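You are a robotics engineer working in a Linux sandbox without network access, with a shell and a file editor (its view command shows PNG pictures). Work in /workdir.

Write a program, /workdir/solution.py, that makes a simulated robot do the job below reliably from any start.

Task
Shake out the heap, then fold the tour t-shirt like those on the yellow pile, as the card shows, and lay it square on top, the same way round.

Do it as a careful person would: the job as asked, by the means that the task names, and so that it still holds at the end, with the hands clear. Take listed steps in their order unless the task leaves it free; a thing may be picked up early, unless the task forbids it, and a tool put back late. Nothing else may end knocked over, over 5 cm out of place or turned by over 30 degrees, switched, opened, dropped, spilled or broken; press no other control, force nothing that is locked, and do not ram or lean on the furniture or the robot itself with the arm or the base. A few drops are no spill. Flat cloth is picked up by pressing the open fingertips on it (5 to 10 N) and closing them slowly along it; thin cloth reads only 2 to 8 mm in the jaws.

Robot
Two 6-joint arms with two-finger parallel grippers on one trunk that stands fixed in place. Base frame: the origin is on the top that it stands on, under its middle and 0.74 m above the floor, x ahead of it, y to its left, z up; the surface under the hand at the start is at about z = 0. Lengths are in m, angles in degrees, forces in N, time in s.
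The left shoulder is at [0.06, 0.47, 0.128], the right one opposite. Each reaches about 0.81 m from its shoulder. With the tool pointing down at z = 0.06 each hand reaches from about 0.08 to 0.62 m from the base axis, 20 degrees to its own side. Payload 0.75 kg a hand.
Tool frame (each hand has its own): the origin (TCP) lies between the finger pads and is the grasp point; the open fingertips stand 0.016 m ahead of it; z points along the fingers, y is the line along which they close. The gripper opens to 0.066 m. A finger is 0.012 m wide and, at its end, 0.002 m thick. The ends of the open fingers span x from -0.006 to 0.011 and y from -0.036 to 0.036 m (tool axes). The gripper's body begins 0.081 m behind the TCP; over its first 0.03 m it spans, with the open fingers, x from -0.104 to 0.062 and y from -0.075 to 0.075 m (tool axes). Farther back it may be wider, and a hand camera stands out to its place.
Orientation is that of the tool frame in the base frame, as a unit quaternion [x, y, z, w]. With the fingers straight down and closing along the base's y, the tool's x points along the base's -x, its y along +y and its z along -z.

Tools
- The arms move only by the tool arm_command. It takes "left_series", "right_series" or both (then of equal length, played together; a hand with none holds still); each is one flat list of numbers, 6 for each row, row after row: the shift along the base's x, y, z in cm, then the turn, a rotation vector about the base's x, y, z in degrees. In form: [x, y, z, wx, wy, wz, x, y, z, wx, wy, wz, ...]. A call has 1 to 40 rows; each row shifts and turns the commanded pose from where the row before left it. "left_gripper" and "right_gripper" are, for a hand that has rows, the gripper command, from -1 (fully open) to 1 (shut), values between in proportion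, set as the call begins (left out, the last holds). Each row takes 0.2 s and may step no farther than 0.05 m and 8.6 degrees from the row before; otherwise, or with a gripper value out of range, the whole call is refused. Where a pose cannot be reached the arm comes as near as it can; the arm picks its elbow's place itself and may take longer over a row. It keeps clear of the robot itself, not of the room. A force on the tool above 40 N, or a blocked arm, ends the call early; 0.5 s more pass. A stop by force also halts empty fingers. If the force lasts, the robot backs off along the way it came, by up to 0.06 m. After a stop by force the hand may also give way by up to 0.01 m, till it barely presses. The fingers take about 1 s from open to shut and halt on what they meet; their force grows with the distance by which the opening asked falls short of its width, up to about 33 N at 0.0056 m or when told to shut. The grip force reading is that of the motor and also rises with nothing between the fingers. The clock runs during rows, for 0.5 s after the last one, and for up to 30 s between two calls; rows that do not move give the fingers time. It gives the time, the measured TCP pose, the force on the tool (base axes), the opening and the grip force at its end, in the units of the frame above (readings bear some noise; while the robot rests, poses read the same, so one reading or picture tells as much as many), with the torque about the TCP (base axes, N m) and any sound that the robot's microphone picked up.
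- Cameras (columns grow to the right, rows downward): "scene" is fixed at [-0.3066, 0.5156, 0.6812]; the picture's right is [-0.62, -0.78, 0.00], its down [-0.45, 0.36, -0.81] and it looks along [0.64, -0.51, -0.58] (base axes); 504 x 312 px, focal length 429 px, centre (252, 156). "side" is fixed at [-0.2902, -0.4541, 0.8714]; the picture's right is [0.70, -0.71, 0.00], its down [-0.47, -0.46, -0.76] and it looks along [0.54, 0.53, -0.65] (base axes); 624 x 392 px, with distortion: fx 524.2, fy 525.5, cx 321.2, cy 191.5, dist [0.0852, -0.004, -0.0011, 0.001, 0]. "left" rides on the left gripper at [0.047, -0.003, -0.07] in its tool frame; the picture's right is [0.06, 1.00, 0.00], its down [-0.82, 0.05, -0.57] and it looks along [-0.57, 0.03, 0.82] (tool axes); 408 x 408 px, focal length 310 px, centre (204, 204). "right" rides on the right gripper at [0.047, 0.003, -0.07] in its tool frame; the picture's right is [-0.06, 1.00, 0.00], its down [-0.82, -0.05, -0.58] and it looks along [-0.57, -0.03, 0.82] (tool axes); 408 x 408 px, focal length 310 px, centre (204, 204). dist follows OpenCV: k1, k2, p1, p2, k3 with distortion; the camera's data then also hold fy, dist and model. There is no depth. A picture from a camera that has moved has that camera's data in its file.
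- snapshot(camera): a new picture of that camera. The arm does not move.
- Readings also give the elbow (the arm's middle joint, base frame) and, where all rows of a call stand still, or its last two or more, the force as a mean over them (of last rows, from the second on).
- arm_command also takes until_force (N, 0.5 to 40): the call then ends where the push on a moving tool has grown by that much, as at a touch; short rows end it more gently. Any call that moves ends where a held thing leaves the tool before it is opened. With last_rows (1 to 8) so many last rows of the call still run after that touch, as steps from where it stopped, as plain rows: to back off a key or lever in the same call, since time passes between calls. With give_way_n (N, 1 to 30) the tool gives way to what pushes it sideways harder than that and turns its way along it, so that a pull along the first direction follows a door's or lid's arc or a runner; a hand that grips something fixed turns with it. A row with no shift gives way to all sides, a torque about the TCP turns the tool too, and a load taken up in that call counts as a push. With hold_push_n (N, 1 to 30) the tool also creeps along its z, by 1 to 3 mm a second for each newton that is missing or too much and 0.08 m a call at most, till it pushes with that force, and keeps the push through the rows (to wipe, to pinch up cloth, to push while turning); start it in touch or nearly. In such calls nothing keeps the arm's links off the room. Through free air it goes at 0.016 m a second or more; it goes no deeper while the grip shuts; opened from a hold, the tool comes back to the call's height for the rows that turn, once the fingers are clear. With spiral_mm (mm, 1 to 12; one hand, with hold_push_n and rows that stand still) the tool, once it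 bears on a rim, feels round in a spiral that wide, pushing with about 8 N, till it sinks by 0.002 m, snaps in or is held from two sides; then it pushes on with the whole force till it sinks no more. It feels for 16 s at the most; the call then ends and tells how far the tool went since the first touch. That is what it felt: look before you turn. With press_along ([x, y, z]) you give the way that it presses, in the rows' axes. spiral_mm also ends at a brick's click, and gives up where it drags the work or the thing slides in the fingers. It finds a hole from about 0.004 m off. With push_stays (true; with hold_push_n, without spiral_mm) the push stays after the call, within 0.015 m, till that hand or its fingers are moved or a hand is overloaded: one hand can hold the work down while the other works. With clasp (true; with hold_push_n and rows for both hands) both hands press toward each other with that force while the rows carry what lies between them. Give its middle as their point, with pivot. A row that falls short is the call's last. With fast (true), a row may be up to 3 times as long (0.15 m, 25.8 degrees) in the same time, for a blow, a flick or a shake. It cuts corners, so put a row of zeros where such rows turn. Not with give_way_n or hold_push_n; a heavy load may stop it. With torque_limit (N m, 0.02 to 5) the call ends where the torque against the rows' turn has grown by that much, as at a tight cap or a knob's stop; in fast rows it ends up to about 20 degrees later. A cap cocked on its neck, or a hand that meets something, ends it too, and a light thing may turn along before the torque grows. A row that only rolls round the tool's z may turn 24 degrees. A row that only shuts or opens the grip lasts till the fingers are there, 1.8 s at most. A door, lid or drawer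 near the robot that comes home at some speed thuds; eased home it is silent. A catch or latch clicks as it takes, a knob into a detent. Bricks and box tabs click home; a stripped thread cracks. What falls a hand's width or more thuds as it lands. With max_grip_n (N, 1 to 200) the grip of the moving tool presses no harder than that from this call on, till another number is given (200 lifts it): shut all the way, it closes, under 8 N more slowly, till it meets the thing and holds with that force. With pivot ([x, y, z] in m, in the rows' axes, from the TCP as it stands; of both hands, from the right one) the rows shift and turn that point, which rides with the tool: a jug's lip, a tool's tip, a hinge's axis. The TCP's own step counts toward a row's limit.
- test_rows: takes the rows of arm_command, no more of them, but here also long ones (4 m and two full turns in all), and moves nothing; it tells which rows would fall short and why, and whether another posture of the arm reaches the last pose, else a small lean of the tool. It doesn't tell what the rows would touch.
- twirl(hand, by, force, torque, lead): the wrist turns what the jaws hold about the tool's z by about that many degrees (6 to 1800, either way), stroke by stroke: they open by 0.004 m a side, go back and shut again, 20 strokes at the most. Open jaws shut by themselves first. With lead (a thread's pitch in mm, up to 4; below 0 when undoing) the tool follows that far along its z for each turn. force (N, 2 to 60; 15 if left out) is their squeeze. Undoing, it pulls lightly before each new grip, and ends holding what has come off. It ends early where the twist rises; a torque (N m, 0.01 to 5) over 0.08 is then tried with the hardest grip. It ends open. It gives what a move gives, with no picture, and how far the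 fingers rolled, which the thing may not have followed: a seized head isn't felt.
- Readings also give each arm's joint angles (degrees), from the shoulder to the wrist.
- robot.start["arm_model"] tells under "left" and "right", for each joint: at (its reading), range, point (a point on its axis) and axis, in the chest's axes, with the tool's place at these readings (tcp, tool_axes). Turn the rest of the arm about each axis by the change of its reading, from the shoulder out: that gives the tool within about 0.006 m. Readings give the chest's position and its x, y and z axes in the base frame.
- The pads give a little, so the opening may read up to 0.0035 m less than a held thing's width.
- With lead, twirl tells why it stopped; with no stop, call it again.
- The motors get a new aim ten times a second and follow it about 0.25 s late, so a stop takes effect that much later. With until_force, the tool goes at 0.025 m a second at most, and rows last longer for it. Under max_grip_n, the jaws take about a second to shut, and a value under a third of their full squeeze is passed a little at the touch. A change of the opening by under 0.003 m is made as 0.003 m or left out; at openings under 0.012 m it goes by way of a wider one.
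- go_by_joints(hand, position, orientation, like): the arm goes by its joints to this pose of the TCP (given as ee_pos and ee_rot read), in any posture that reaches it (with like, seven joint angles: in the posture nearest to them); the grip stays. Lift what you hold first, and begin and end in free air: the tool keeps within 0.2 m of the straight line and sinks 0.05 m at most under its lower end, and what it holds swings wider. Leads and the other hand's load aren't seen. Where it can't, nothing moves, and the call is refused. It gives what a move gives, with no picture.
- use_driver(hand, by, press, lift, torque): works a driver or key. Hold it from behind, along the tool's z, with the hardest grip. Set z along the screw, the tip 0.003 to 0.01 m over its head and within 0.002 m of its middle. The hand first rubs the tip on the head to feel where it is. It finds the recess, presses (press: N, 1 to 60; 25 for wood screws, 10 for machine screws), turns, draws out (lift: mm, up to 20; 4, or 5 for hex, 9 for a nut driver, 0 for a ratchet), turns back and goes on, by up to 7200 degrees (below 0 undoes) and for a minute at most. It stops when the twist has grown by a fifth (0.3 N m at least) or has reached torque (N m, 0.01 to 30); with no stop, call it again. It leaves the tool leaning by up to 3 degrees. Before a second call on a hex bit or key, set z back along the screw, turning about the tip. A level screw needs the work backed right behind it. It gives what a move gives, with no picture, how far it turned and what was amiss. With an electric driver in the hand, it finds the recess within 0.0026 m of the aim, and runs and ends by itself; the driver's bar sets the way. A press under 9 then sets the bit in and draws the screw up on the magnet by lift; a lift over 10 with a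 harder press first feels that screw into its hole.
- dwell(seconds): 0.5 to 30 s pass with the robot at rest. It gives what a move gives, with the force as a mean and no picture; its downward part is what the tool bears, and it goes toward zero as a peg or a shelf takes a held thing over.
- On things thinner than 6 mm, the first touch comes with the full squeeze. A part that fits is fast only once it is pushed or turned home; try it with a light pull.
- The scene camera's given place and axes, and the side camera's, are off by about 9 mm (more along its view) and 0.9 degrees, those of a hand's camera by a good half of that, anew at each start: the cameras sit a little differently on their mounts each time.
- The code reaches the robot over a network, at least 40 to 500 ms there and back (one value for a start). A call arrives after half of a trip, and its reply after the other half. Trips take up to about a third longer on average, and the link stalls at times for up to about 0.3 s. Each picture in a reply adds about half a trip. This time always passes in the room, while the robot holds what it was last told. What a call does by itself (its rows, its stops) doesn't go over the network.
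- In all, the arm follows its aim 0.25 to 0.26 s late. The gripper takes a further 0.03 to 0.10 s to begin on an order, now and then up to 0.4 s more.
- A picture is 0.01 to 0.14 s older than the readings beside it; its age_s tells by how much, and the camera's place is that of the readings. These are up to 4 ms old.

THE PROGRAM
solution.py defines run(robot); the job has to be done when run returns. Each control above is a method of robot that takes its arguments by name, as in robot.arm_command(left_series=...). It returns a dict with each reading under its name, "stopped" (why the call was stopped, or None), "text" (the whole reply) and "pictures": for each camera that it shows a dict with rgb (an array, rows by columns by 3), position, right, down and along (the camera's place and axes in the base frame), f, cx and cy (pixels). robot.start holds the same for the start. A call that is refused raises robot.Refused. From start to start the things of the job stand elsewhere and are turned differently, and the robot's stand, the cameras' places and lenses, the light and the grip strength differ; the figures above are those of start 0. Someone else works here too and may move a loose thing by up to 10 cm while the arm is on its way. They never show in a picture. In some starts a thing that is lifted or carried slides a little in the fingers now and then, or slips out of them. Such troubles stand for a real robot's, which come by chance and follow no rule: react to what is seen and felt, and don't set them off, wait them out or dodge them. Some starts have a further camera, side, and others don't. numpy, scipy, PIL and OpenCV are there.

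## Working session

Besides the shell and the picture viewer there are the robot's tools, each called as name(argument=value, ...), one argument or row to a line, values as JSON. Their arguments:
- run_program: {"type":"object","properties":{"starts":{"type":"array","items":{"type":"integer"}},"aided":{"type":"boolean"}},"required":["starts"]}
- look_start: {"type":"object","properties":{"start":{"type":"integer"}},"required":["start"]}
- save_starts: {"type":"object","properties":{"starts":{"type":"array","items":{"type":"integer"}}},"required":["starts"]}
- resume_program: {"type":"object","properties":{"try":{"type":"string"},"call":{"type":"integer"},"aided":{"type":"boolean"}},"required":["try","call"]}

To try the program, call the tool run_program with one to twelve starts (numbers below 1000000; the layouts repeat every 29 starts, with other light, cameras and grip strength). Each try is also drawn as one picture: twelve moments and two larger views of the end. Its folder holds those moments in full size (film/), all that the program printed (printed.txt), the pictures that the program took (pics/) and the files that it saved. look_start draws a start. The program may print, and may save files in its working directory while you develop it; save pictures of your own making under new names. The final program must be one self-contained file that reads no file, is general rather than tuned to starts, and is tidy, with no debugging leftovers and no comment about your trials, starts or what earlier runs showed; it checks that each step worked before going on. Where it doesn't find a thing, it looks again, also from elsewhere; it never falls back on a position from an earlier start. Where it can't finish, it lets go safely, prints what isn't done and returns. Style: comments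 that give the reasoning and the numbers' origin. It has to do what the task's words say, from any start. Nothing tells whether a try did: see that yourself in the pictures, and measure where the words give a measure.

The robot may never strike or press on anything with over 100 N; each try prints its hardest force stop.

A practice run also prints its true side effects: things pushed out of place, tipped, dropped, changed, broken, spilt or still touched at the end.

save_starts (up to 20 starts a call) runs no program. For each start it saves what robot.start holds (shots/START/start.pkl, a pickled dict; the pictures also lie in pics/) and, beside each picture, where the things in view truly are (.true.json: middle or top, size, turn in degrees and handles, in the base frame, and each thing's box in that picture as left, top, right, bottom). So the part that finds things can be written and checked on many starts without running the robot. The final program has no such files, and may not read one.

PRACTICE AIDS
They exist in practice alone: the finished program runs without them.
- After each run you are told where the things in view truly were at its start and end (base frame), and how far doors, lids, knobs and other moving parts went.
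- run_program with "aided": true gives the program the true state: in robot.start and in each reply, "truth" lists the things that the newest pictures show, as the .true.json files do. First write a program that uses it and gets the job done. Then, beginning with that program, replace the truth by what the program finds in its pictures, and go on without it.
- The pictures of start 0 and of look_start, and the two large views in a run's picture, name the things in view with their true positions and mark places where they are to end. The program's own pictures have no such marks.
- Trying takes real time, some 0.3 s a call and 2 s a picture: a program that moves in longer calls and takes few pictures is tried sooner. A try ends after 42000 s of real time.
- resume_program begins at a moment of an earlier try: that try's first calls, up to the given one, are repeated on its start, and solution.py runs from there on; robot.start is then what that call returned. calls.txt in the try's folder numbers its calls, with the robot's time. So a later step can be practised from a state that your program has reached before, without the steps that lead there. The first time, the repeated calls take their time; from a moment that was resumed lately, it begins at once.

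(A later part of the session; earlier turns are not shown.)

```bash
cd /workdir; cat src/40_see.py src/50_table.py src/60_hands.py src/70_job.py
```

```text
# ------------------------------------------------------------------ seeing

GRID = map_xy(np.indices(MAP_SHAPE)[::-1].transpose(1, 2, 0))     # table coordinates of all map cells


def yellowness(rgb):
    """Log of green over blue, which shade leaves alone: grey 0, wood near 0.4, the shirts over 0.7."""
    soft = blur(rgb, 0.7) + 6
    return np.log(soft[..., 1] / soft[..., 2])


def polygon(corners):
    mask = np.zeros(MAP_SHAPE, np.uint8)
    cv2.fillPoly(mask, [np.round(map_cell(corners) * 16).astype(np.int32)], 1, shift=4)
    return mask > 0


def patches(mask):
    """The connected parts of a mask with their holes filled, largest first."""
    outlines = cv2.findContours(mask.astype(np.uint8), cv2.RETR_EXTERNAL, cv2.CHAIN_APPROX_NONE)[0]
    return [cv2.drawContours(np.zeros(mask.shape, np.uint8), [c], 0, 1, -1) > 0
            for c in sorted(outlines, key=cv2.contourArea, reverse=True)[:6] if cv2.contourArea(c) > 12]


def area(mask):
    return mask.sum() * CELL**2


def distance_to(mask):
    return cv2.distanceTransform((~mask).astype(np.uint8), cv2.DIST_L2, 5) * CELL


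def sample(image, xy):
    """A map's values at table points."""
    cells = np.clip(np.round(map_cell(xy)).astype(int), 0, np.subtract(MAP_SHAPE[::-1], 1))
    return image[cells[..., 1], cells[..., 0]]


class Eyes:
    """Takes pictures and tells cloth from wood in them."""

    def __init__(self, arms):
        self.arms = arms
        self.fixed = [n for n in arms.robot.start["pictures"] if n not in HANDS]
        self.wood = {}

    def snap(self, *names):
        shots = [Picture(n, self.arms.robot.snapshot(camera=n)["pictures"][n]) for n in names]
        return [self.arms.calibration.correct(p) for p in shots]

    def learn_wood(self, pictures):
        """Each camera has its own colour cast: take the commonest tint within the arms' reach."""
        near = length(GRID - (0.3, 0.0)) < 0.33
        for name in {p.name for p in pictures}:
            tints = np.concatenate([p.on_map(yellowness(p.rgb))[near] for p in pictures if p.name == name])
            counts, edges = np.histogram(tints, np.arange(0.24, 0.6, 0.02))
            self.wood[name] = edges[counts.argmax()] + 0.01

    def excess(self, picture):
        return yellowness(picture.rgb) - self.wood[picture.name]

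    def top(self, pictures, z=0.003):
        return Top([(p, self.excess(p)) for p in pictures], z)

    def prints(self, picture, z):
        """Pixels of the round prints in a picture: holes in the yellow that are 8 cm across."""
        outlines, nesting = cv2.findContours((self.excess(picture) > 0.1).astype(np.uint8),
                                             cv2.RETR_CCOMP, cv2.CHAIN_APPROX_NONE)
        found = []
        for k, outline in enumerate(outlines):
            if nesting[0, k, 3] >= 0 and len(outline) > 30:
                rim = picture.on_plane(outline[:, 0], UP * z)[:, :2].astype(np.float32)
                centre, radius = cv2.minEnclosingCircle(rim)
                if 0.03 < radius < 0.055 and cv2.contourArea(rim) > 0.65 * np.pi * radius**2:
                    moments = cv2.moments(rim)
                    found.append(picture.project(at((moments["m10"], moments["m01"]), 0) / moments["m00"] + UP * z))
        return found


class Top:
    """The table from above, put together from pictures as if all in them lay at the height z."""

    def __init__(self, views, z):
        total, tint = np.full(MAP_SHAPE, 1e-6, np.float32), np.zeros(MAP_SHAPE, np.float32)
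        self.rgb = np.zeros(MAP_SHAPE + (3,), np.float32)
        self.bare = np.zeros(MAP_SHAPE, bool)
        for picture, excess in views:
            # Robot, card and print are greyer than wood; their blurred rims would pass for wood.
            clear = picture.on_map(shrink(excess > -0.11, 3).astype(np.float32), z) > 0.99
            here = picture.on_map(excess, z)
            self.bare |= clear & (here < 0.1)
            # The steepest view counts by far the most, as it shifts raised cloth the least.
            weight = clear * np.exp(-5 * length(GRID - picture.pos[:2]) / picture.pos[2]).astype(np.float32)
            total += weight
            tint += weight * here
            self.rgb += weight[..., None] * picture.on_map(picture.rgb, z)
        self.seen = total > 2e-6
        self.rgb /= total[..., None]
        self.bare = grow(shrink(self.bare, 1), 1)
        self.yellow = (tint / total > 0.19) & ~self.bare     # halfway between wood and cloth


class Patch:
    """A piece of cloth seen from above: its mask, and its outline with the outward normals."""

    def __init__(self, mask, top):
        self.mask, self.top = mask, top
        found = cv2.findContours(mask.astype(np.uint8), cv2.RETR_EXTERNAL, cv2.CHAIN_APPROX_NONE)[0]
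        cells = max(found, key=len)[:, 0]
        self.outline = map_xy(cells)
        normals = unit(sample(np.dstack(np.gradient(blur(mask, 2))), self.outline))
        # Where something hides the cloth, the mask's outline is not the cloth's edge.
        true = sample(grow(top.bare, 3), self.outline)
        self.edge, self.normals = (self.outline + normals * CELL / 2)[true], normals[true]
        self.centre = GRID[mask].mean(axis=0)

    def tip_toward(self, direction, near=None, within=np.inf):
        """The point that sticks out farthest in a direction, of those near a place."""
        points = self.outline if near is None else self.outline[length(self.outline - near) < within]
        return points[np.argmax(points @ direction)] if len(points) else None

    def farthest_from(self, xy):
        return self.outline[np.argmax(length(self.outline - xy))]

    def outward_at(self, tip):
        """The heading in which a corner points."""
        return heading(tip - GRID[self.mask & (length(GRID - tip) < 0.05)].mean(axis=0))


class Lie:
    """How a flat thing lies: its origin and the heading of its v axis; u runs to the right of v."""

    def __init__(self, origin, way):
        self.origin, self.way = np.asarray(origin, float), way
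        self.axes = rz(way - 90)[:2, :2]

    def place(self, uv):
        return self.origin + np.asarray(uv) @ self.axes.T

    def local(self, xy):
        return (np.asarray(xy) - self.origin) @ self.axes


class Shape:
    """A symmetric outline, given by the corners of its right half from the bottom up."""
    SPACING = 0.005

    def __init__(self, half):
        self.corners = np.vstack([half, np.array(half)[::-1] * (-1, 1)])
        points, normals = [], []
        for a, b in zip(self.corners, np.roll(self.corners, -1, axis=0)):
            n = max(round(length(b - a) / self.SPACING), 1)
            points += [a + (b - a) * (k + 0.5) / n for k in range(n)]
            normals += [unit((b - a)[::-1] * (1, -1))] * n
        self.points, self.normals = np.array(points), np.array(normals)

    def misses(self, lie, patch):
        """For each point of the shape, the nearest edge point and how far it is; 10 degrees count 2.6 mm."""
        edge = cKDTree(np.c_[patch.edge, 0.015 * patch.normals])
        return edge.query(np.c_[lie.place(self.points), 0.015 * self.normals @ lie.axes.T])

    def matched(self, lie, patch):
        """The length of outline that the patch's edge follows."""
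        return np.exp(-(self.misses(lie, patch)[0] / 0.008)**2).sum() * self.SPACING

    def refined(self, lie, patch, tolerances=(0.02, 0.014, 0.01, 0.01, 0.008, 0.008)):
        """The lie, moved step by step onto the parts of the edge that are near."""
        for tolerance in tolerances:
            miss, nearest = self.misses(lie, patch)
            weight = np.exp(-(miss / tolerance)**2)
            slopes = np.c_[self.normals, (self.points[:, ::-1] * (-1, 1) * self.normals).sum(axis=1)]
            off = ((lie.local(patch.edge[nearest]) - self.points) * self.normals).sum(axis=1)
            step = np.linalg.solve(slopes.T * weight @ slopes + np.diag([1, 1, 0.02]), slopes.T * weight @ off)
            lie = Lie(lie.place(step[:2]), lie.way + np.degrees(step[2]))
        return lie

    def fitted(self, patch, guess, shift=0.1, turn_by=24):
        """The lie near the guess that matches most of the edge: edge points vote for the shape's middle."""
        middle, found = self.points.mean(axis=0), []
        points, normals = patch.edge[::3], patch.normals[::3]
        bins = np.arange(-shift, shift + 0.001, 0.008)
        for way in guess.way + np.arange(-turn_by, turn_by + 1, 4):
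            axes = Lie((0, 0), way).axes
            i, j = np.nonzero(normals @ axes @ self.normals.T > 0.97)
            votes = points[i] - (self.points[j] - middle) @ axes.T - guess.place(middle)
            counts = blur(np.histogram2d(*votes.T, bins=(bins, bins))[0], 0.7)
            peak = bins[list(np.unravel_index(counts.argmax(), counts.shape))] + 0.004
            found.append((counts.max(), Lie(guess.place(middle) + peak - axes @ middle, way)))
        best = [self.refined(lie, patch) for _, lie in sorted(found, key=lambda f: -f[0])[:5]]
        return max(best, key=lambda lie: self.matched(lie, patch))
# ---------------------------------------------------------- shirt and table

# The flat shirt in metres, as measured from above: u across from the middle, v up from the hem.
HEM, SLEEVE = np.array([0.168, 0.0]), np.array([0.271, 0.365])
SHIRT_LENGTH = 0.472
SHIRT = Shape([HEM, (0.168, 0.285), (0.218, 0.272), SLEEVE, (0.165, 0.437), (0.063, SHIRT_LENGTH), (0.025, 0.459)])
PRINT = np.array([0.0, 0.318])


class Pile:
    """The folded shirts: how the top one lies (v toward its collar), its size and its height."""

    def __init__(self, eyes, pictures):
        self.label = self.find_label(eyes, pictures)
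        self.height = self.label[2]
        top = eyes.top(pictures, self.height)
        patch = Patch(next(m for m in patches(top.yellow) if sample(m, self.label)), top)
        centre, sides, angle = cv2.minAreaRect(patch.outline.astype(np.float32))
        # The print sits toward the fold, away from the collar.
        quarter = max(range(4), key=lambda k: toward(angle + 90 * k) @ (centre - self.label[:2]))
        self.length, self.width = sides[quarter % 2], sides[1 - quarter % 2]
        if not 0.8 * SHIRT_LENGTH < 2 * self.length < 1.2 * SHIRT_LENGTH:
            raise Trouble("the pile is not seen whole")
        # The corners are rounded, so the sides lie some 3 mm inside the rectangle round them.
        u, v = self.width / 2 - 0.004, self.length / 2 - 0.003
        self.lie = Shape([(u, -v), (u, v)]).refined(Lie(centre, angle + 90 * quarter), patch)

    @staticmethod
    def find_label(eyes, pictures):
        """The point, 1.5 to 12 cm above the table, at which most sight lines to a print meet."""
        lines = [(p.pos, unit(p.rays(pixel))) for p in pictures for pixel in eyes.prints(p, 0.04)]
        origins, rays = np.reshape(lines, (-1, 2, 3)).transpose(1, 0, 2)
        across = np.eye(3) - rays[:, :, None] * rays[:, None]

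        def meeting(used):
            return np.linalg.solve(across[used].sum(axis=0), np.einsum("kij,kj->i", across[used], origins[used]))

        points = [meeting([i, j]) for i in range(len(rays)) for j in range(i) if rays[i] @ rays[j] < 0.98]
        groups = [length(np.einsum("kij,kj->ki", across, p - origins)) < 0.005 for p in points if 0.015 < p[2] < 0.12]
        if max(map(sum, groups), default=0) < 2:
            raise Trouble("the pile is not found")
        return meeting(max(groups, key=sum))

    def mask(self, margin):
        return polygon(self.lie.place(np.array([[1, 1], [1, -1], [-1, -1], [-1, 1]])
                                      * (self.width / 2 + margin, self.length / 2 + margin)))


class Table:
    """Where the table is free, and the place on it at which the shirt can lie flat."""

    def __init__(self, pile, top):
        self.pile = pile
        free = top.seen.copy()
        for mask in patches(top.yellow):
            free |= mask
        free = shrink(grow(free, 6), 4) & ~pile.mask(0.006)
        self.space = distance_to(~free) - distance_to(free)
        # What hides the wood beyond the work area is the card, which leans back by 20 degrees.
        card = ~free & ~pile.mask(0.02) & (GRID[..., 0] > 0.4) & (abs(GRID[..., 1]) < 0.4)
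        foot = GRID[::4, ::4][card[::4, ::4]]
        self.room = Room([at(p + (0.34 * z, 0), z) for z in np.arange(0, 0.28, 0.018) for p in foot]
                         + [at(p, pile.height) for p in GRID[::4, ::4][pile.mask(0)[::4, ::4]]])
        self.layout = self.find_layout()

    def find_layout(self):
        """The hem goes toward the right arm, which has to reach its corners, the sleeves to the left arm."""
        origins = np.mgrid[0.16:0.36:0.005, -0.12:0.1:0.005].reshape(2, -1).T
        found = []
        for way in range(74, 107, 4):
            points = origins[:, None] + Lie((0, 0), way).place(SHIRT.points[::2])
            spare = sample(self.space, points).min(axis=1)
            worth = np.minimum(spare, 0.025) + 0.2 * np.minimum(spare, 0.05) - 0.1 * origins[:, 1] - abs(way - 92) / 3000
            found.append((worth.max(), Lie(origins[worth.argmax()], way)))
        return max(found, key=lambda f: f[0])[1]
# ---------------------------------------------------------------- pinching

PRESS = 0.003       # aiming this far under the table makes the soft joints press with 5 to 10 N


class Spot:
    """Where to pinch, along which heading (give or take the slack) and from which opening."""

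    def __init__(self, xy, closing, opening, slack):
        self.xy, self.closing, self.opening, self.slack = np.asarray(xy, float), closing, opening, slack
        self.unroll = 0.0      # by how much the wrist will have to roll back afterwards

    def choices(self, room, hand):
        """Poses for the pinch with their cost, best first.

        Both fingertips have to bear, so the tool may lean about its closing line only.
        """
        found = []
        for off in range(-self.slack, self.slack + 1, 15):
            for flip in (0, 180):
                upright = rz(self.closing + off + flip - 90) @ DOWN
                for lean in range(-36, 37, 6):
                    pose = touching(hand, self.xy, turn(upright[:, 1] * lean) @ upright, self.opening)
                    if abs(pose[5]) < 166 and beyond(hand, pose) == 0 and room.gap({hand: pose}) > room.MARGIN:
                        later = abs(pose[5] - self.unroll)
                        winding = 0.05 * (abs(pose[5]) + later) + max(later - 160, 0)
                        found.append((abs(off) + 0.7 * abs(lean) + winding, pose))
        return sorted(found, key=lambda f: f[0])


def pinch_poses(room, spots):
    """The best poses for one hand's spot or both hands' spots, or None if there are none."""
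    options = [[(cost, h, pose, room.balls(h, pose)) for cost, pose in s.choices(room, h)] for h, s in spots.items()]
    for choice in sorted(itertools.product(*options), key=lambda c: sum(option[0] for option in c)):
        if room.between(*(option[3] for option in choice)) > room.MARGIN:
            return {hand: pose for _, hand, pose, _ in choice}
    return None


class Hands:
    """Pinching cloth, carrying it and letting it go."""

    def __init__(self, arms):
        self.arms = arms
        self.pinched = {}

    def pinch(self, spots, z=0.0):
        """Press the open fingertips on the cloth and shut them; a hand with no spot keeps out of the way."""
        arms = self.arms
        poses = pinch_poses(arms.room, spots)
        if poses is None:
            raise Trouble("the cloth is out of reach")
        poses = raised(poses, z)
        idle = {h: PARK[h] for h in HANDS if h not in spots and not arms.holds(h)}
        move = arms.move().to({**idle, **raised(poses, 0.09)}).to(raised(poses, 0.012), rows=2)
        stopped = move.to(raised(poses, -PRESS), rows=1).wait(ROW).run({h: s.opening for h, s in spots.items()})
        if stopped:
            raise Trouble("a hand met something on its way to the cloth")
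        arms.move().wait(ROW).run({h: 0 for h in spots})
        self.pinched.update(poses)
        self.check(*spots)

    def check(self, *hands):
        if self.arms.reply["stopped"] or not all(map(self.arms.holds, hands)):
            raise Trouble("the cloth is not held" if not self.arms.reply["stopped"] else self.arms.reply["stopped"])

    def carrying(self, hand, xy, z, turned=0.0):
        """The upright pose with the fingertips at xy and z, turned by so much since the pinch."""
        first = self.pinched[hand]
        roll = first[5] + bearing(hand, xy) - bearing(hand, first) - turned
        return place(at(xy, z + TIP), roll=np.clip(roll, -165, 165))

    def let_go(self, away=None):
        """Open, let the cloth sink out of the jaws and lift straight off it; returns the move begun."""
        arms = self.arms
        hands = [h for h in HANDS if arms.pose[h][2] < 0.12 or arms.opening[h] == 0]
        move = arms.move().wait(2 * ROW)
        if hands:
            move.to({h: arms.pose[h][:3] + at((away or {}).get(h, (0, 0)), 0.06) for h in hands}, rows=2)
            move.to({h: at(move.last[h], max(move.last[h][2], 0.16)) for h in hands})
        return move
# --------------------------------------------------------------------- job

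# Poses from which the two hand cameras together see all of the table between pile, card and edge.
LOOK = {"left": place((0.37, 0.31, 0.49), 38, -9, -162), "right": place((0.18, -0.04, 0.48), 48, 24, 148)}
PARK = {"left": place((0.35, 0.42, 0.3), roll=-90), "right": place((0.28, -0.33, 0.3), roll=90)}
# Views of the table with much lean and roll between them, which the calibration needs.
SURVEY = {"left": [place((0.3, 0.3, 0.25), -20), place((0.33, 0.1, 0.22), -10), place((0.33, 0.1, 0.22), roll=-80),
                   place((0.2, 0.2, 0.42), 30, 0, -165), place((0.45, 0.44, 0.42), 35, 0, -165), LOOK["left"]],
          "right": [place((0.3, -0.35, 0.25), -20), place((0.3, -0.2, 0.22), -10), place((0.3, -0.2, 0.22), roll=80),
                    place((0.33, -0.17, 0.42), 30, 0, 165), place((0.1, -0.22, 0.42), 30, 0, 165), LOOK["right"]]}


class Job:
    def __init__(self, robot):
        self.arms = Arms(robot)
        self.eyes, self.hands = Eyes(self.arms), Hands(self.arms)
        self.table = None

    def survey(self):
        """Calibrate, and find the pile, the card, the free table and the heap."""
        pictures = []
        for poses in zip(*SURVEY.values()):
            self.arms.move().to(dict(zip(HANDS, poses))).run()
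            pictures += self.eyes.snap(*HANDS)
        fixed = self.eyes.snap(*self.eyes.fixed)
        self.fit = self.arms.calibration.fit(pictures + fixed)
        self.arms.update_poses()
        self.eyes.learn_wood(pictures + fixed)
        top = self.eyes.top(pictures)
        # The pile covers more of the table than the heap does, and shows its print.
        places = [GRID[mask].mean(axis=0) for mask in patches(top.yellow) if area(mask) > 0.015]
        self.table = Table(self.find_pile(places), top)
        self.arms.room = self.table.room
        return self.shirt_in(pictures)

    def find_pile(self, places):
        """Look at each place from two sides, and from two more if need be."""
        for xy in places:
            pictures = []
            for shift in ((0.08, 0.02), (-0.06, 0.0), (0.02, 0.08), (0.06, -0.06)):
                self.arms.move().to({"right": viewing("right", at(xy + shift, 0.38), at(xy, 0.04), 160)}).run()
                pictures += self.eyes.snap("right")
                try:
                    return Pile(self.eyes, pictures)
                except Trouble:
                    continue
        raise Trouble("the pile is not found")

    def shirt_in(self, pictures):
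        top = self.eyes.top(pictures)
        found = patches(top.yellow & ~self.table.pile.mask(0.015))
        if not found:
            raise Trouble("the shirt is not in sight")
        return Patch(found[0], top)

    def look(self, away=None):
        """Let go of all and look at the shirt from above."""
        self.hands.let_go(away).to(LOOK).run({h: FULL_OPENING for h in HANDS})
        return self.shirt_in(self.eyes.snap(*HANDS))
```

```bash
cd /workdir/dev; for f in lib.py logged.py build.py goA.py goS.py ex.py e1.py o1.py t1.py rl.py tops.py sheet.py m.py; do echo "#### $f"; cat $f; done
```

```text
#### lib.py
import os
os.environ.setdefault('OPENBLAS_NUM_THREADS','1')
import glob,pickle,json,sys,time
for _f in sorted(glob.glob('/workdir/src/[1-8]*.py')): exec(compile(open(_f).read(),_f,'exec'))
np.set_printoptions(precision=3,suppress=True,linewidth=220)
sys.path.insert(0,'/workdir/dev')
from m import mont
exec(open('/workdir/dev/logged.py').read())
#### logged.py
import os,pickle,time
class Logged:
    """Wraps the robot: every call goes to log.pkl (a stream of pickles)."""
    def __init__(s,robot,path='log.pkl'):
        s.r=robot; s.start=robot.start; s.Refused=robot.Refused; s.f=open(path,'wb'); s.truth={}; s.t=0; s.until=1e18; s.put('start',{},robot.start)
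    def put(s,kind,args,r):
        s.t=r.get('time_s',s.t); r=dict(r)
        for t in r.get('truth') or []:
            k=t['name']
            if not(k.startswith('folded') and t['centre'][2]<.02): s.truth[k]=t
        r['pictures']={k:{**p,'rgb':cv2.imencode('.jpg',np.ascontiguousarray(p['rgb']),[1,98,cv2.IMWRITE_JPEG_SAMPLING_FACTOR,cv2.IMWRITE_JPEG_SAMPLING_FACTOR_444])[1]} for k,p in (r.get('pictures') or {}).items()}
        pickle.dump((kind,s.t,time.time(),args,r),s.f); s.f.flush()
    def note(s,*a,**k):
        pickle.dump(('note',s.t,time.time(),a,k),s.f); s.f.flush()
    def __getattr__(s,name):
        fn=getattr(s.r,name)
        def call(**k):
            if time.time()>s.until: raise TimeoutError('wall')
            r=fn(**k); s.put(name,k,r); return r
        return call
def read_log(path):
    f=open(path,'rb'); o=[]
    while True:
        try: e=pickle.load(f)
        except Exception: return o
        if e[0]!='note':
            for p in e[4]['pictures'].values(): p['rgb']=cv2.imdecode(p['rgb'],1)
        o.append(e)
#### build.py
# usage: build.py runfile  -> solution.py (dev build)
import glob,sys
s=''.join(open(f).read()+'\n\n' for f in sorted(glob.glob('/workdir/src/[1-8]*.py')))
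s+=open('/workdir/dev/logged.py').read()+''.join(open('/workdir/dev/'+f).read() for f in sys.argv[1:])
s='import os\nos.environ.setdefault("OPENBLAS_NUM_THREADS","1")\n'+s
open('/workdir/solution.py','w').write(s); compile(s,'s','exec')
#### goA.py
LANES={0:dict(pics=True),
 28:dict(push=7,heap_z=.06,pics=True),
 21:dict(depth=.005,heap_z=.075,far='right'),
 11:dict(depth=.002,inset=.02,shakes=0,heap_z=.06,pics=True),
 8:dict(push=7,inset=.04,shake=(0,.1,.1),far='right'),
 18:dict(quick=True,heap_z=.06,pics=True),
 3:dict(quick=True,far='right',shakes=5,shake=(0,0,.14)),
 1:dict(quick=True,heap_z=.03,shakes=4,shake=(0,.14,0),depth=.004,inset=.025),
 2:dict(quick=True,heap_z=.06,shakes=0,push=6,stretch=.03),
 4:dict(depth=.004,inset=.025,heap_z=.06,shakes=2,stretch=.04,scoop=25),
 5:dict(quick=True,depth=.004,inset=.02,heap_z=.07,shakes=2,stretch=.02,open=.066,edge_in=.02),
 6:dict(depth=.003,inset=.015,heap_z=.05,shakes=2,shake=(0,0,.14),stretch=.025,open=.035)}
def run(robot):
    import traceback
    cv2.setNumThreads(1)
    R=Logged(robot); R.until=time.time()+100*60; V={**BASE,'t_max':100,**LANES[int(os.getcwd().split('start')[-1].split('_')[0])]}; R.note('variant',V=V)
    try: Job(R,V).run()
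    except Exception: R.note('error',text=traceback.format_exc())
#### goS.py
def run(robot):
    import traceback
    cv2.setNumThreads(1)
    R=Logged(robot)
    try:
        J=Job(R); J.survey(); p=J.table.pile
        R.note('cal',fit=J.fit,errors=J.arms.calibration.errors,wood=J.eyes.wood)
        R.note('pile',origin=p.lie.origin,way=p.lie.way,size=(p.width,p.length,p.height),layout=(J.table.layout.origin,J.table.layout.way),truth=R.truth)
        for pose in J.arms.pose,:
            for lean in (0,8,16,24):
              for gap in (.2,.18,.16,.14):
                pass
    except Exception: R.note('error',text=traceback.format_exc())
#### ex.py
"""Experiment helpers on the stand-in."""
from fake import *
from cloth import quick
import traceback,multiprocessing as mp
Calibration.fit=lambda s,P:(0,0)
def flatness(c):
    """rms and max miss of the sheet from its best rigid flat place; face (+1 print up)"""
    x=c.x.astype(float); best=None
    for up in (1,-1):
        u=c.uv*[up,1]; w=np.ones(c.N)
        for _ in range(8):
            mu,mx=np.average(u,0,w),np.average(x[:,:2],0,w); H=((u-mu)*w[:,None]).T@(x[:,:2]-mx); a=np.degrees(np.arctan2(H[0,1]-H[1,0],H[0,0]+H[1,1]))
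            L=Lie(mx-rz(a)[:2,:2]@mu,a+90); d=length(L.place(u)-x[:,:2]); w=1/(1+(d/.01)**2)
        if best is None or w.sum()>best[0]: best=(w.sum(),(d>.015).mean(),d.max(),up,L)
    return best[1:]
def shot(F,txt,size=230):
    im=quick(F.c,centre=(.27,.15,0),sc=size*1.35,size=size); cv2.putText(im,txt,(2,12),0,.42,(255,255,255),1); return im
def fastjob(F,cls=None):
    """A job with the table known without a survey."""
    J=(cls or Job)(F); J.eyes.wood={k:np.log((122*F.cast[k][1]+6)/(80*F.cast[k][2]+6)) for k in F.cast}
    p=Pile.__new__(Pile); p.lie=Lie(F.pile[0],F.pile[1]+90); p.width,p.length,p.height=.205,.23,.04; p.label=at(p.lie.place((0,-.032)),.04)
    T=Top.__new__(Top); T.yellow=np.zeros(MAP_SHAPE,bool); x,y=GRID[...,0],GRID[...,1]; q=(GRID-F.card[0])@rz(F.card[1])[:2,:2]
    T.seen=(x>-.08)&(x<.72)&(y<.55)&(length(GRID)>.047)&(length(GRID-[.06,.47])>.1)&~((abs(q[...,0])<.21)&(q[...,1]>-.0965))
    J.table=Table(p,T); J.arms.room=J.table.room; return J
def pool(fn,args,cols,size=230,out='a'):
    def show(r): mont([i for o in r for i in o],'/workdir/view/%s.jpg'%out,cols,size)
    with mp.Pool(2,maxtasksperchild=4) as p: r=p.map(fn,args,1)
    show(r); return r
import copy
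def freeze(F,J):
    c=F.c; memo={id(c):c,id(F.st):F.st,id(F.woodtex):F.woodtex,id(J.table):J.table,id(J.arms.room):J.arms.room,id(F.start):F.start}
    return copy.deepcopy((F,J),memo),c.x.copy(),c.V.np.copy(),c.BOX.np.copy(),c.PR.np.copy()
def thaw(S):
    (F,J),x,v,b,p=S; (F,J),*_=freeze(F,J); F.c.x[:]=x; F.c.V.np[:]=v; F.c.BOX.np[:]=b; F.c.PR.np[:]=p; F.c.nb=0; return F,J
def params(F,rng):
    F.c.PR.np[:5]=9.81*rng.uniform(.012,.018)**3,rng.uniform(.35,.7),rng.uniform(.35,.8),np.exp(rng.uniform(np.log(.4),np.log(5))),rng.uniform(.015,.06)
OUT={'H':-45,'S':13}
def key(lie,kind,side,inset):
    uv=(HEM if kind=='H' else SLEEVE)-toward(OUT[kind])*inset; d=toward(OUT[kind])*[side,1]
    return lie.place(uv*[side,1]),heading(lie.axes@d)
def es(fn,x0,sig,gens,pop,reps,tag):
    """fn((x,seed)) -> cost"""
    rng=np.random.default_rng(1); x=np.array(x0,float); s=np.array(sig,float); s0=s.copy()
    with mp.Pool(2) as p:
        for g in range(gens):
            Z=rng.normal(size=(pop//2,len(x))); Z=np.vstack([Z,-Z,0*Z[:1]]); X=x+Z*s
            C=np.reshape(p.map(fn,[(y,g*reps+r) for y in X for r in range(reps)],reps),(len(X),reps)).mean(1); k=np.argsort(C)[:pop//3]; w=np.log(len(k)+.5)-np.log(np.arange(1,len(k)+1)); w/=w.sum()
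            x=x+(w@Z[k])*s; s=np.maximum(s*np.sqrt(.8+.2*(w@Z[k]**2)),.25*s0)
            print(g,'mean %.3f med %.3f best %.3f'%(C[-1],np.median(C),C.min()),x.round(3).tolist(),flush=True)
#### e1.py
from ex import *
OUT={'H':-45,'S':13}
def key(lie,kind,side,inset):
    uv=(HEM if kind=='H' else SLEEVE)-toward(OUT[kind])*inset; d=toward(OUT[kind])*[side,1]
    return lie.place(uv*[side,1]),heading(lie.axes@d)
def one(a):
    n,V=a; V={**dict(side=1,frm=1,h=.5,sr=(.13,-.04),th=90,shakes=2,extra=0,speed=.35,prof=[(.1,.8),(.5,.42),(.9,.1)]),**V}
    F=Fake(n,flat=((.27,-.05),90,1)); J=fastjob(F); L=J.table.layout; F.c.flat(L.origin,L.way,1); F.c.run(20); H=J.hands; A=J.arms
    try:
        K={'right':'H','left':'S'}; g={h:key(L,K[h],V['frm'],.02) for h in HANDS}; e={h:key(L,K[h],V['side'],.02) for h in HANDS}
        H.pinch({h:Spot(g[h][0],g[h][1]+90,.05,45) for h in HANDS}); span=length(g['left'][0]-g['right'][0])+V['extra']; h0=heading(g['left'][0]-g['right'][0]); h1=heading(e['left'][0]-e['right'][0])
        s={'right':np.array(V['sr'])}; s['left']=s['right']+span*toward(V['th']); c0=(s['left']+s['right'])/2; c1=(e['left'][0]+e['right'][0])/2
        def both(k,z):
            th=V['th']+(h1-V['th'])*k; return {h:H.carrying(h,c0+(c1-c0)*k+q*span/2*toward(th),z,th-h0) for h,q in(('left',1),('right',-1))}
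        m=A.move().by(UP*.07,speed=CALM).to(both(.4,V['h']*.7)).to(both(0,V['h']))
        for i in range(V['shakes']): m.by(-UP*.1,rows=1).by(UP*.1,rows=1)
        m.wait(.6).run(); 
        im=quick(F.c,R=np.array([[0,-1,0],[0,0,-1],[1.,0,0]]),centre=(.3,.15,.28),sc=310,size=230); m=A.move()
        for k,z in V['prof']: m.to(both(k,z*V['h']),V['speed'])
        m.to(both(1,.012),CALM).run(); H.let_go().run({h:.066 for h in HANDS}); f=flatness(F.c)
        print(a,'%.2f %.3f'%f[:2],F.warn,flush=True); return [im,shot(F,'%.2f %.3f'%f[:2])]
    except Exception: traceback.print_exc(); return [shot(F,'err')]*2
pool(one,eval(sys.argv[1]),6)
#### o1.py
from ex import *
SIDE=int(sys.argv[1]); S={}; C=None; LAY=[0,1,2,3,8,11,21,28,4,5,6,18]
def hang(k):
    global C
    if k not in S:
        rng=np.random.default_rng(k); C=C or Cloth(); C.NC.np[1]=0; F=Fake(LAY[k%12],flat=((.27,-.05),90,1),cloth=C); F.check=lambda:0; F.aided=False; J=fastjob(F); L=J.table.layout; C.flat(L.origin,L.way,1); C.run(20); params(F,rng); H=J.hands; frm=(-1)**(k//2)
        K={'right':'H','left':'S'}; g={h:key(L,K[h],frm,.018) for h in HANDS}; e={h:key(L,K[h],SIDE,.018)[0] for h in HANDS}
        H.pinch({h:Spot(g[h][0]+rng.normal(size=2)*.003,g[h][1]+90,.045,45) for h in HANDS}); J.h0=heading(g['left'][0]-g['right'][0]); J.e=e; J.span=length(e['left']-e['right'])
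        m=J.arms.move().by(UP*.07,speed=CALM).to(both(J,(.28,.15),88,.3)).to(both(J,(.32 if SIDE>0 else .25,.15),88,.5))
        for i in range(2): m.by(-UP*.1,rows=1).by(UP*.1,rows=1)
        m.wait(.6).run(); S[k]=freeze(F,J)
    return thaw(S[k])
def both(J,c,th,z,extra=0,tilt=0): return {h:J.hands.carrying(h,np.array(c)+q*(J.span+extra)/2*toward(th),z+q*tilt/2,th-J.h0) for h,q in(('left',1),('right',-1))}
def lay(J,x):
    x1,y1,th1,z1,T1,k2,z2,T2,k3,z3,T3,T4,tilt,extra,ka,ky,zend=x; e=J.e; c4=(e['left']+e['right'])/2; th4=heading(e['left']-e['right']); c0=(.32 if SIDE>0 else .25,.15)
    a=np.array([x1,y1,th1]); b=np.r_[c4,th4]; mix=lambda k:a+(b-a)*np.r_[k,np.clip(k+ky*k*(1-k),-.2,1.2),np.clip(k+ka*k*(1-k),-.2,1.2)]
    W=np.array([[*c0,88,.5,0],[*a,z1,tilt],[*mix(k2),z2,tilt*.7],[*mix(k3),z3,tilt*.3],[*b,np.clip(zend,.012,.1),0]]); W[:,3]=np.clip(W[:,3],.012,.56); T=np.r_[0,np.cumsum(np.maximum([T1,T2,T3,T4],.2))]; m=J.arms.move()
    for t in np.arange(.2,T[-1]+.19,.2):
        w=[np.interp(t,T,col) for col in W.T]; m.to(both(J,w[:2],w[2],w[3],np.clip(extra,-.03,.012)*min(t/T[1],1),w[4]),rows=1)
    m.to(both(J,b[:2],b[2],.012,np.clip(extra,-.03,.012)),rows=1).run()
def cost(F,J):
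    c=F.c; fr,mx,up,L=flatness(c); x=c.x.astype(float); u=c.uv*[up,1]; d=length(L.place(u)-x[:,:2]); held=np.minimum(length(u-HEM*[SIDE,1]),length(u-SLEEVE*[SIDE,1]))<.05
    n=normals(x,c.T)[:,2]*up; under=((n<0)&(x[c.T,2].mean(1)<.006)&~held[c.T[:,0]]).mean()
    return np.sqrt(np.minimum(d[~held],.06).mean()/.06)+.25*np.minimum(length(J.table.layout.place(u)-x[:,:2]),.1).mean()/.1+np.sqrt(under)
def fn(a):
    F,J=hang(a[1]%24); lay(J,a[0]); return cost(F,J)
X0={1:[.08,.16,108,.48,.6,.2,.42,.4,.65,.18,.6,.6,0,0,0,0,.04],-1:[.5,.2,80,.5,.6,.2,.42,.4,.65,.18,.6,.6,0,0,0,0,.04]}[SIDE]
if len(sys.argv)==2: es(fn,X0,[.025,.025,7,.03,.15,.1,.04,.12,.1,.04,.15,.15,.03,.006,.5,.5,.015],20,18,3,'')
else:
    def one(k):
        F,J=hang(k); lay(J,eval(sys.argv[2])); c=cost(F,J); J.hands.let_go().run({h:.066 for h in HANDS}); return [shot(F,'%d %.2f'%(k,c))]
    pool(one,range(24),8,170)
#### t1.py
from fake import *
Calibration.fit=lambda s,P:(0,0)
ims=[]
for n in (0,28,21,11,8,18,3,1):
    F=Fake(n,flat=None); J=Job(F); t0=time.process_time(); sh=J.survey(); T=J.table; p=T.pile; L0=Lie(F.pile[0],F.pile[1]+90)
    print(n,'t %.1f'%F.t,'h %.4f w %.3f l %.3f'%(p.height,p.width,p.length),'off',L0.local(p.lie.origin)*1e3,'%.1f'%wrap(p.lie.way-L0.way),'layout',T.layout.origin,T.layout.way,'%.3f'%sample(T.space,T.layout.place(SHIRT.points)).min(),'cpu %.1f'%(time.process_time()-t0),F.warn)
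    im=sh.top.rgb[...,::-1].astype(np.uint8).copy(); im[T.space<0]//=2; cv2.polylines(im,[map_cell(T.layout.place(SHIRT.corners)).astype(np.int32)],1,(255,255,255)); ims.append(im[:,40:560])
mont(ims,'/workdir/view/a.jpg',4,300)
#### rl.py
from lib import *
def L(n,r='007'): return read_log(f'/workdir/runs/{r}_start{n}/log.pkl' if r[0]=='0' else f'/tmp/{r}{n}.pkl')
if __name__=='__main__':
  for n in eval(sys.argv[2]):
    G=L(n,sys.argv[1]); print('==',n,'wall %.0f min'%((G[-1][2]-G[0][2])/60),'sim',G[-1][1]); o=[]
    for k,t,w,a,r in G:
        if k!='note': continue
        if a[0]=='cal': o.append('cal%s'%str(r['fit']))
        if a[0]=='pinch': o.append('%.0f:P[%s %s]'%(t,a[1],' '.join('%s%.1fmm/%.0fN'%(h[0],r['w'][h]*1e3,r['f0'][h][2]) for h in r['w'])))
        if a[0]=='held': o.append('h(%s)'%','.join('%.1f'%(v*1e3) for v in r['w'].values())+(' STOP' if r['stop'] else ''))
        if a[0]=='look': o.append('L[%s %.2f]'%(a[1],r['truth']['lies_open']))
        if a[0]=='error': o.append(r['text'].strip().split('\n')[-1])
    print(*o)
#### tops.py
from rl import *
def looks(n,r):
    G=L(n,r); C=Calibration(['left','right','scene','side']); out=[]; P=[]
    for k,t,w,a,rep in G:
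        if k=='note' and a[0]=='cal': C.errors=rep['errors']; wood=rep['wood']
        if k=='arm_command': P=[]
        if k=='snapshot': P.append(C.correct(Picture(a['camera'],rep['pictures'][a['camera']])))
        if k=='note' and a[0] in('look','hang'): out.append((a,t,list(P),rep.get('truth'),wood))
    return out
def topim(P,wood,tr,txt,box=(90,360,90,440)):
    T=Top([(p,yellowness(p.rgb)-wood[p.name]) for p in P],.005); im=T.rgb[...,::-1].clip(0,255).astype(np.uint8).copy()
    if tr:
        for i,c in enumerate(tr['own_corners']+[tr['neck']]): cv2.circle(im,tuple(map_cell(c).round().astype(int).tolist()),3,[(0,0,255),(255,0,255),(255,0,0),(255,255,0),(255,255,255)][i],-1 if c[2]<.004 else 1)
    im=im[box[0]:box[1],box[2]:box[3]].copy(); cv2.putText(im,txt,(3,14),0,.5,(255,255,255),1); return im
if __name__=='__main__':
    rows=[]
    for n in eval(sys.argv[2]):
        rows.append([topim(P,w,tr,'%d %s %.2f'%(n,a[1],tr['lies_open'] if tr else 0)) for a,t,P,tr,w in looks(n,sys.argv[1]) if a[0]=='look'])
    k=max(map(len,rows)); mont([i for r in rows for i in (r+[r[0]*0]*k)[:k]],'/workdir/view/a.jpg',k,270)
#### sheet.py
# sheet.py round start [cams] : all pictures after the survey
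from rl import *
r,n=sys.argv[1],int(sys.argv[2]); G=L(n,r); cams=sys.argv[3].split(',') if len(sys.argv)>3 else None; ims=[]; on=False
for k,t,w,a,rep in G:
    if k=='note' and a[0]=='cal': on=True
    if on and k=='snapshot' and (not cams or a['camera'] in cams):
        im=rep['pictures'][a['camera']]['rgb'][...,::-1].copy(); cv2.putText(im,'%s %.0f'%(a['camera'],t),(4,20),0,.7,(255,255,255),2); ims.append(im)
print(len(ims)); mont(ims,'/workdir/view/a.jpg',int(sys.argv[4]) if len(sys.argv)>4 else 6,int(sys.argv[5]) if len(sys.argv)>5 else 330)
#### m.py
import sys,cv2,numpy as np,glob,os
def mont(files,out,cols=4,h=408):
    ims=[]
    for f in files:
        im=cv2.imread(f) if isinstance(f,str) else f
        im=cv2.resize(im,(int(im.shape[1]*h/im.shape[0]),h),interpolation=cv2.INTER_CUBIC if h>im.shape[0] else cv2.INTER_AREA)
        if isinstance(f,str): cv2.putText(im,os.path.basename(f)[:-4],(3,14),0,0.5,(0,255,0),1)
        ims.append(im)
    rows=[np.hstack(ims[i:i+cols]) for i in range(0,len(ims),cols)]
    W=max(r.shape[1] for r in rows)
    cv2.imwrite(out,np.vstack([np.pad(r,((0,0),(0,W-r.shape[1]),(0,0))) for r in rows]))
if __name__=='__main__':
    mont(sys.argv[4:],sys.argv[1],int(sys.argv[2]),int(sys.argv[3]))
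```

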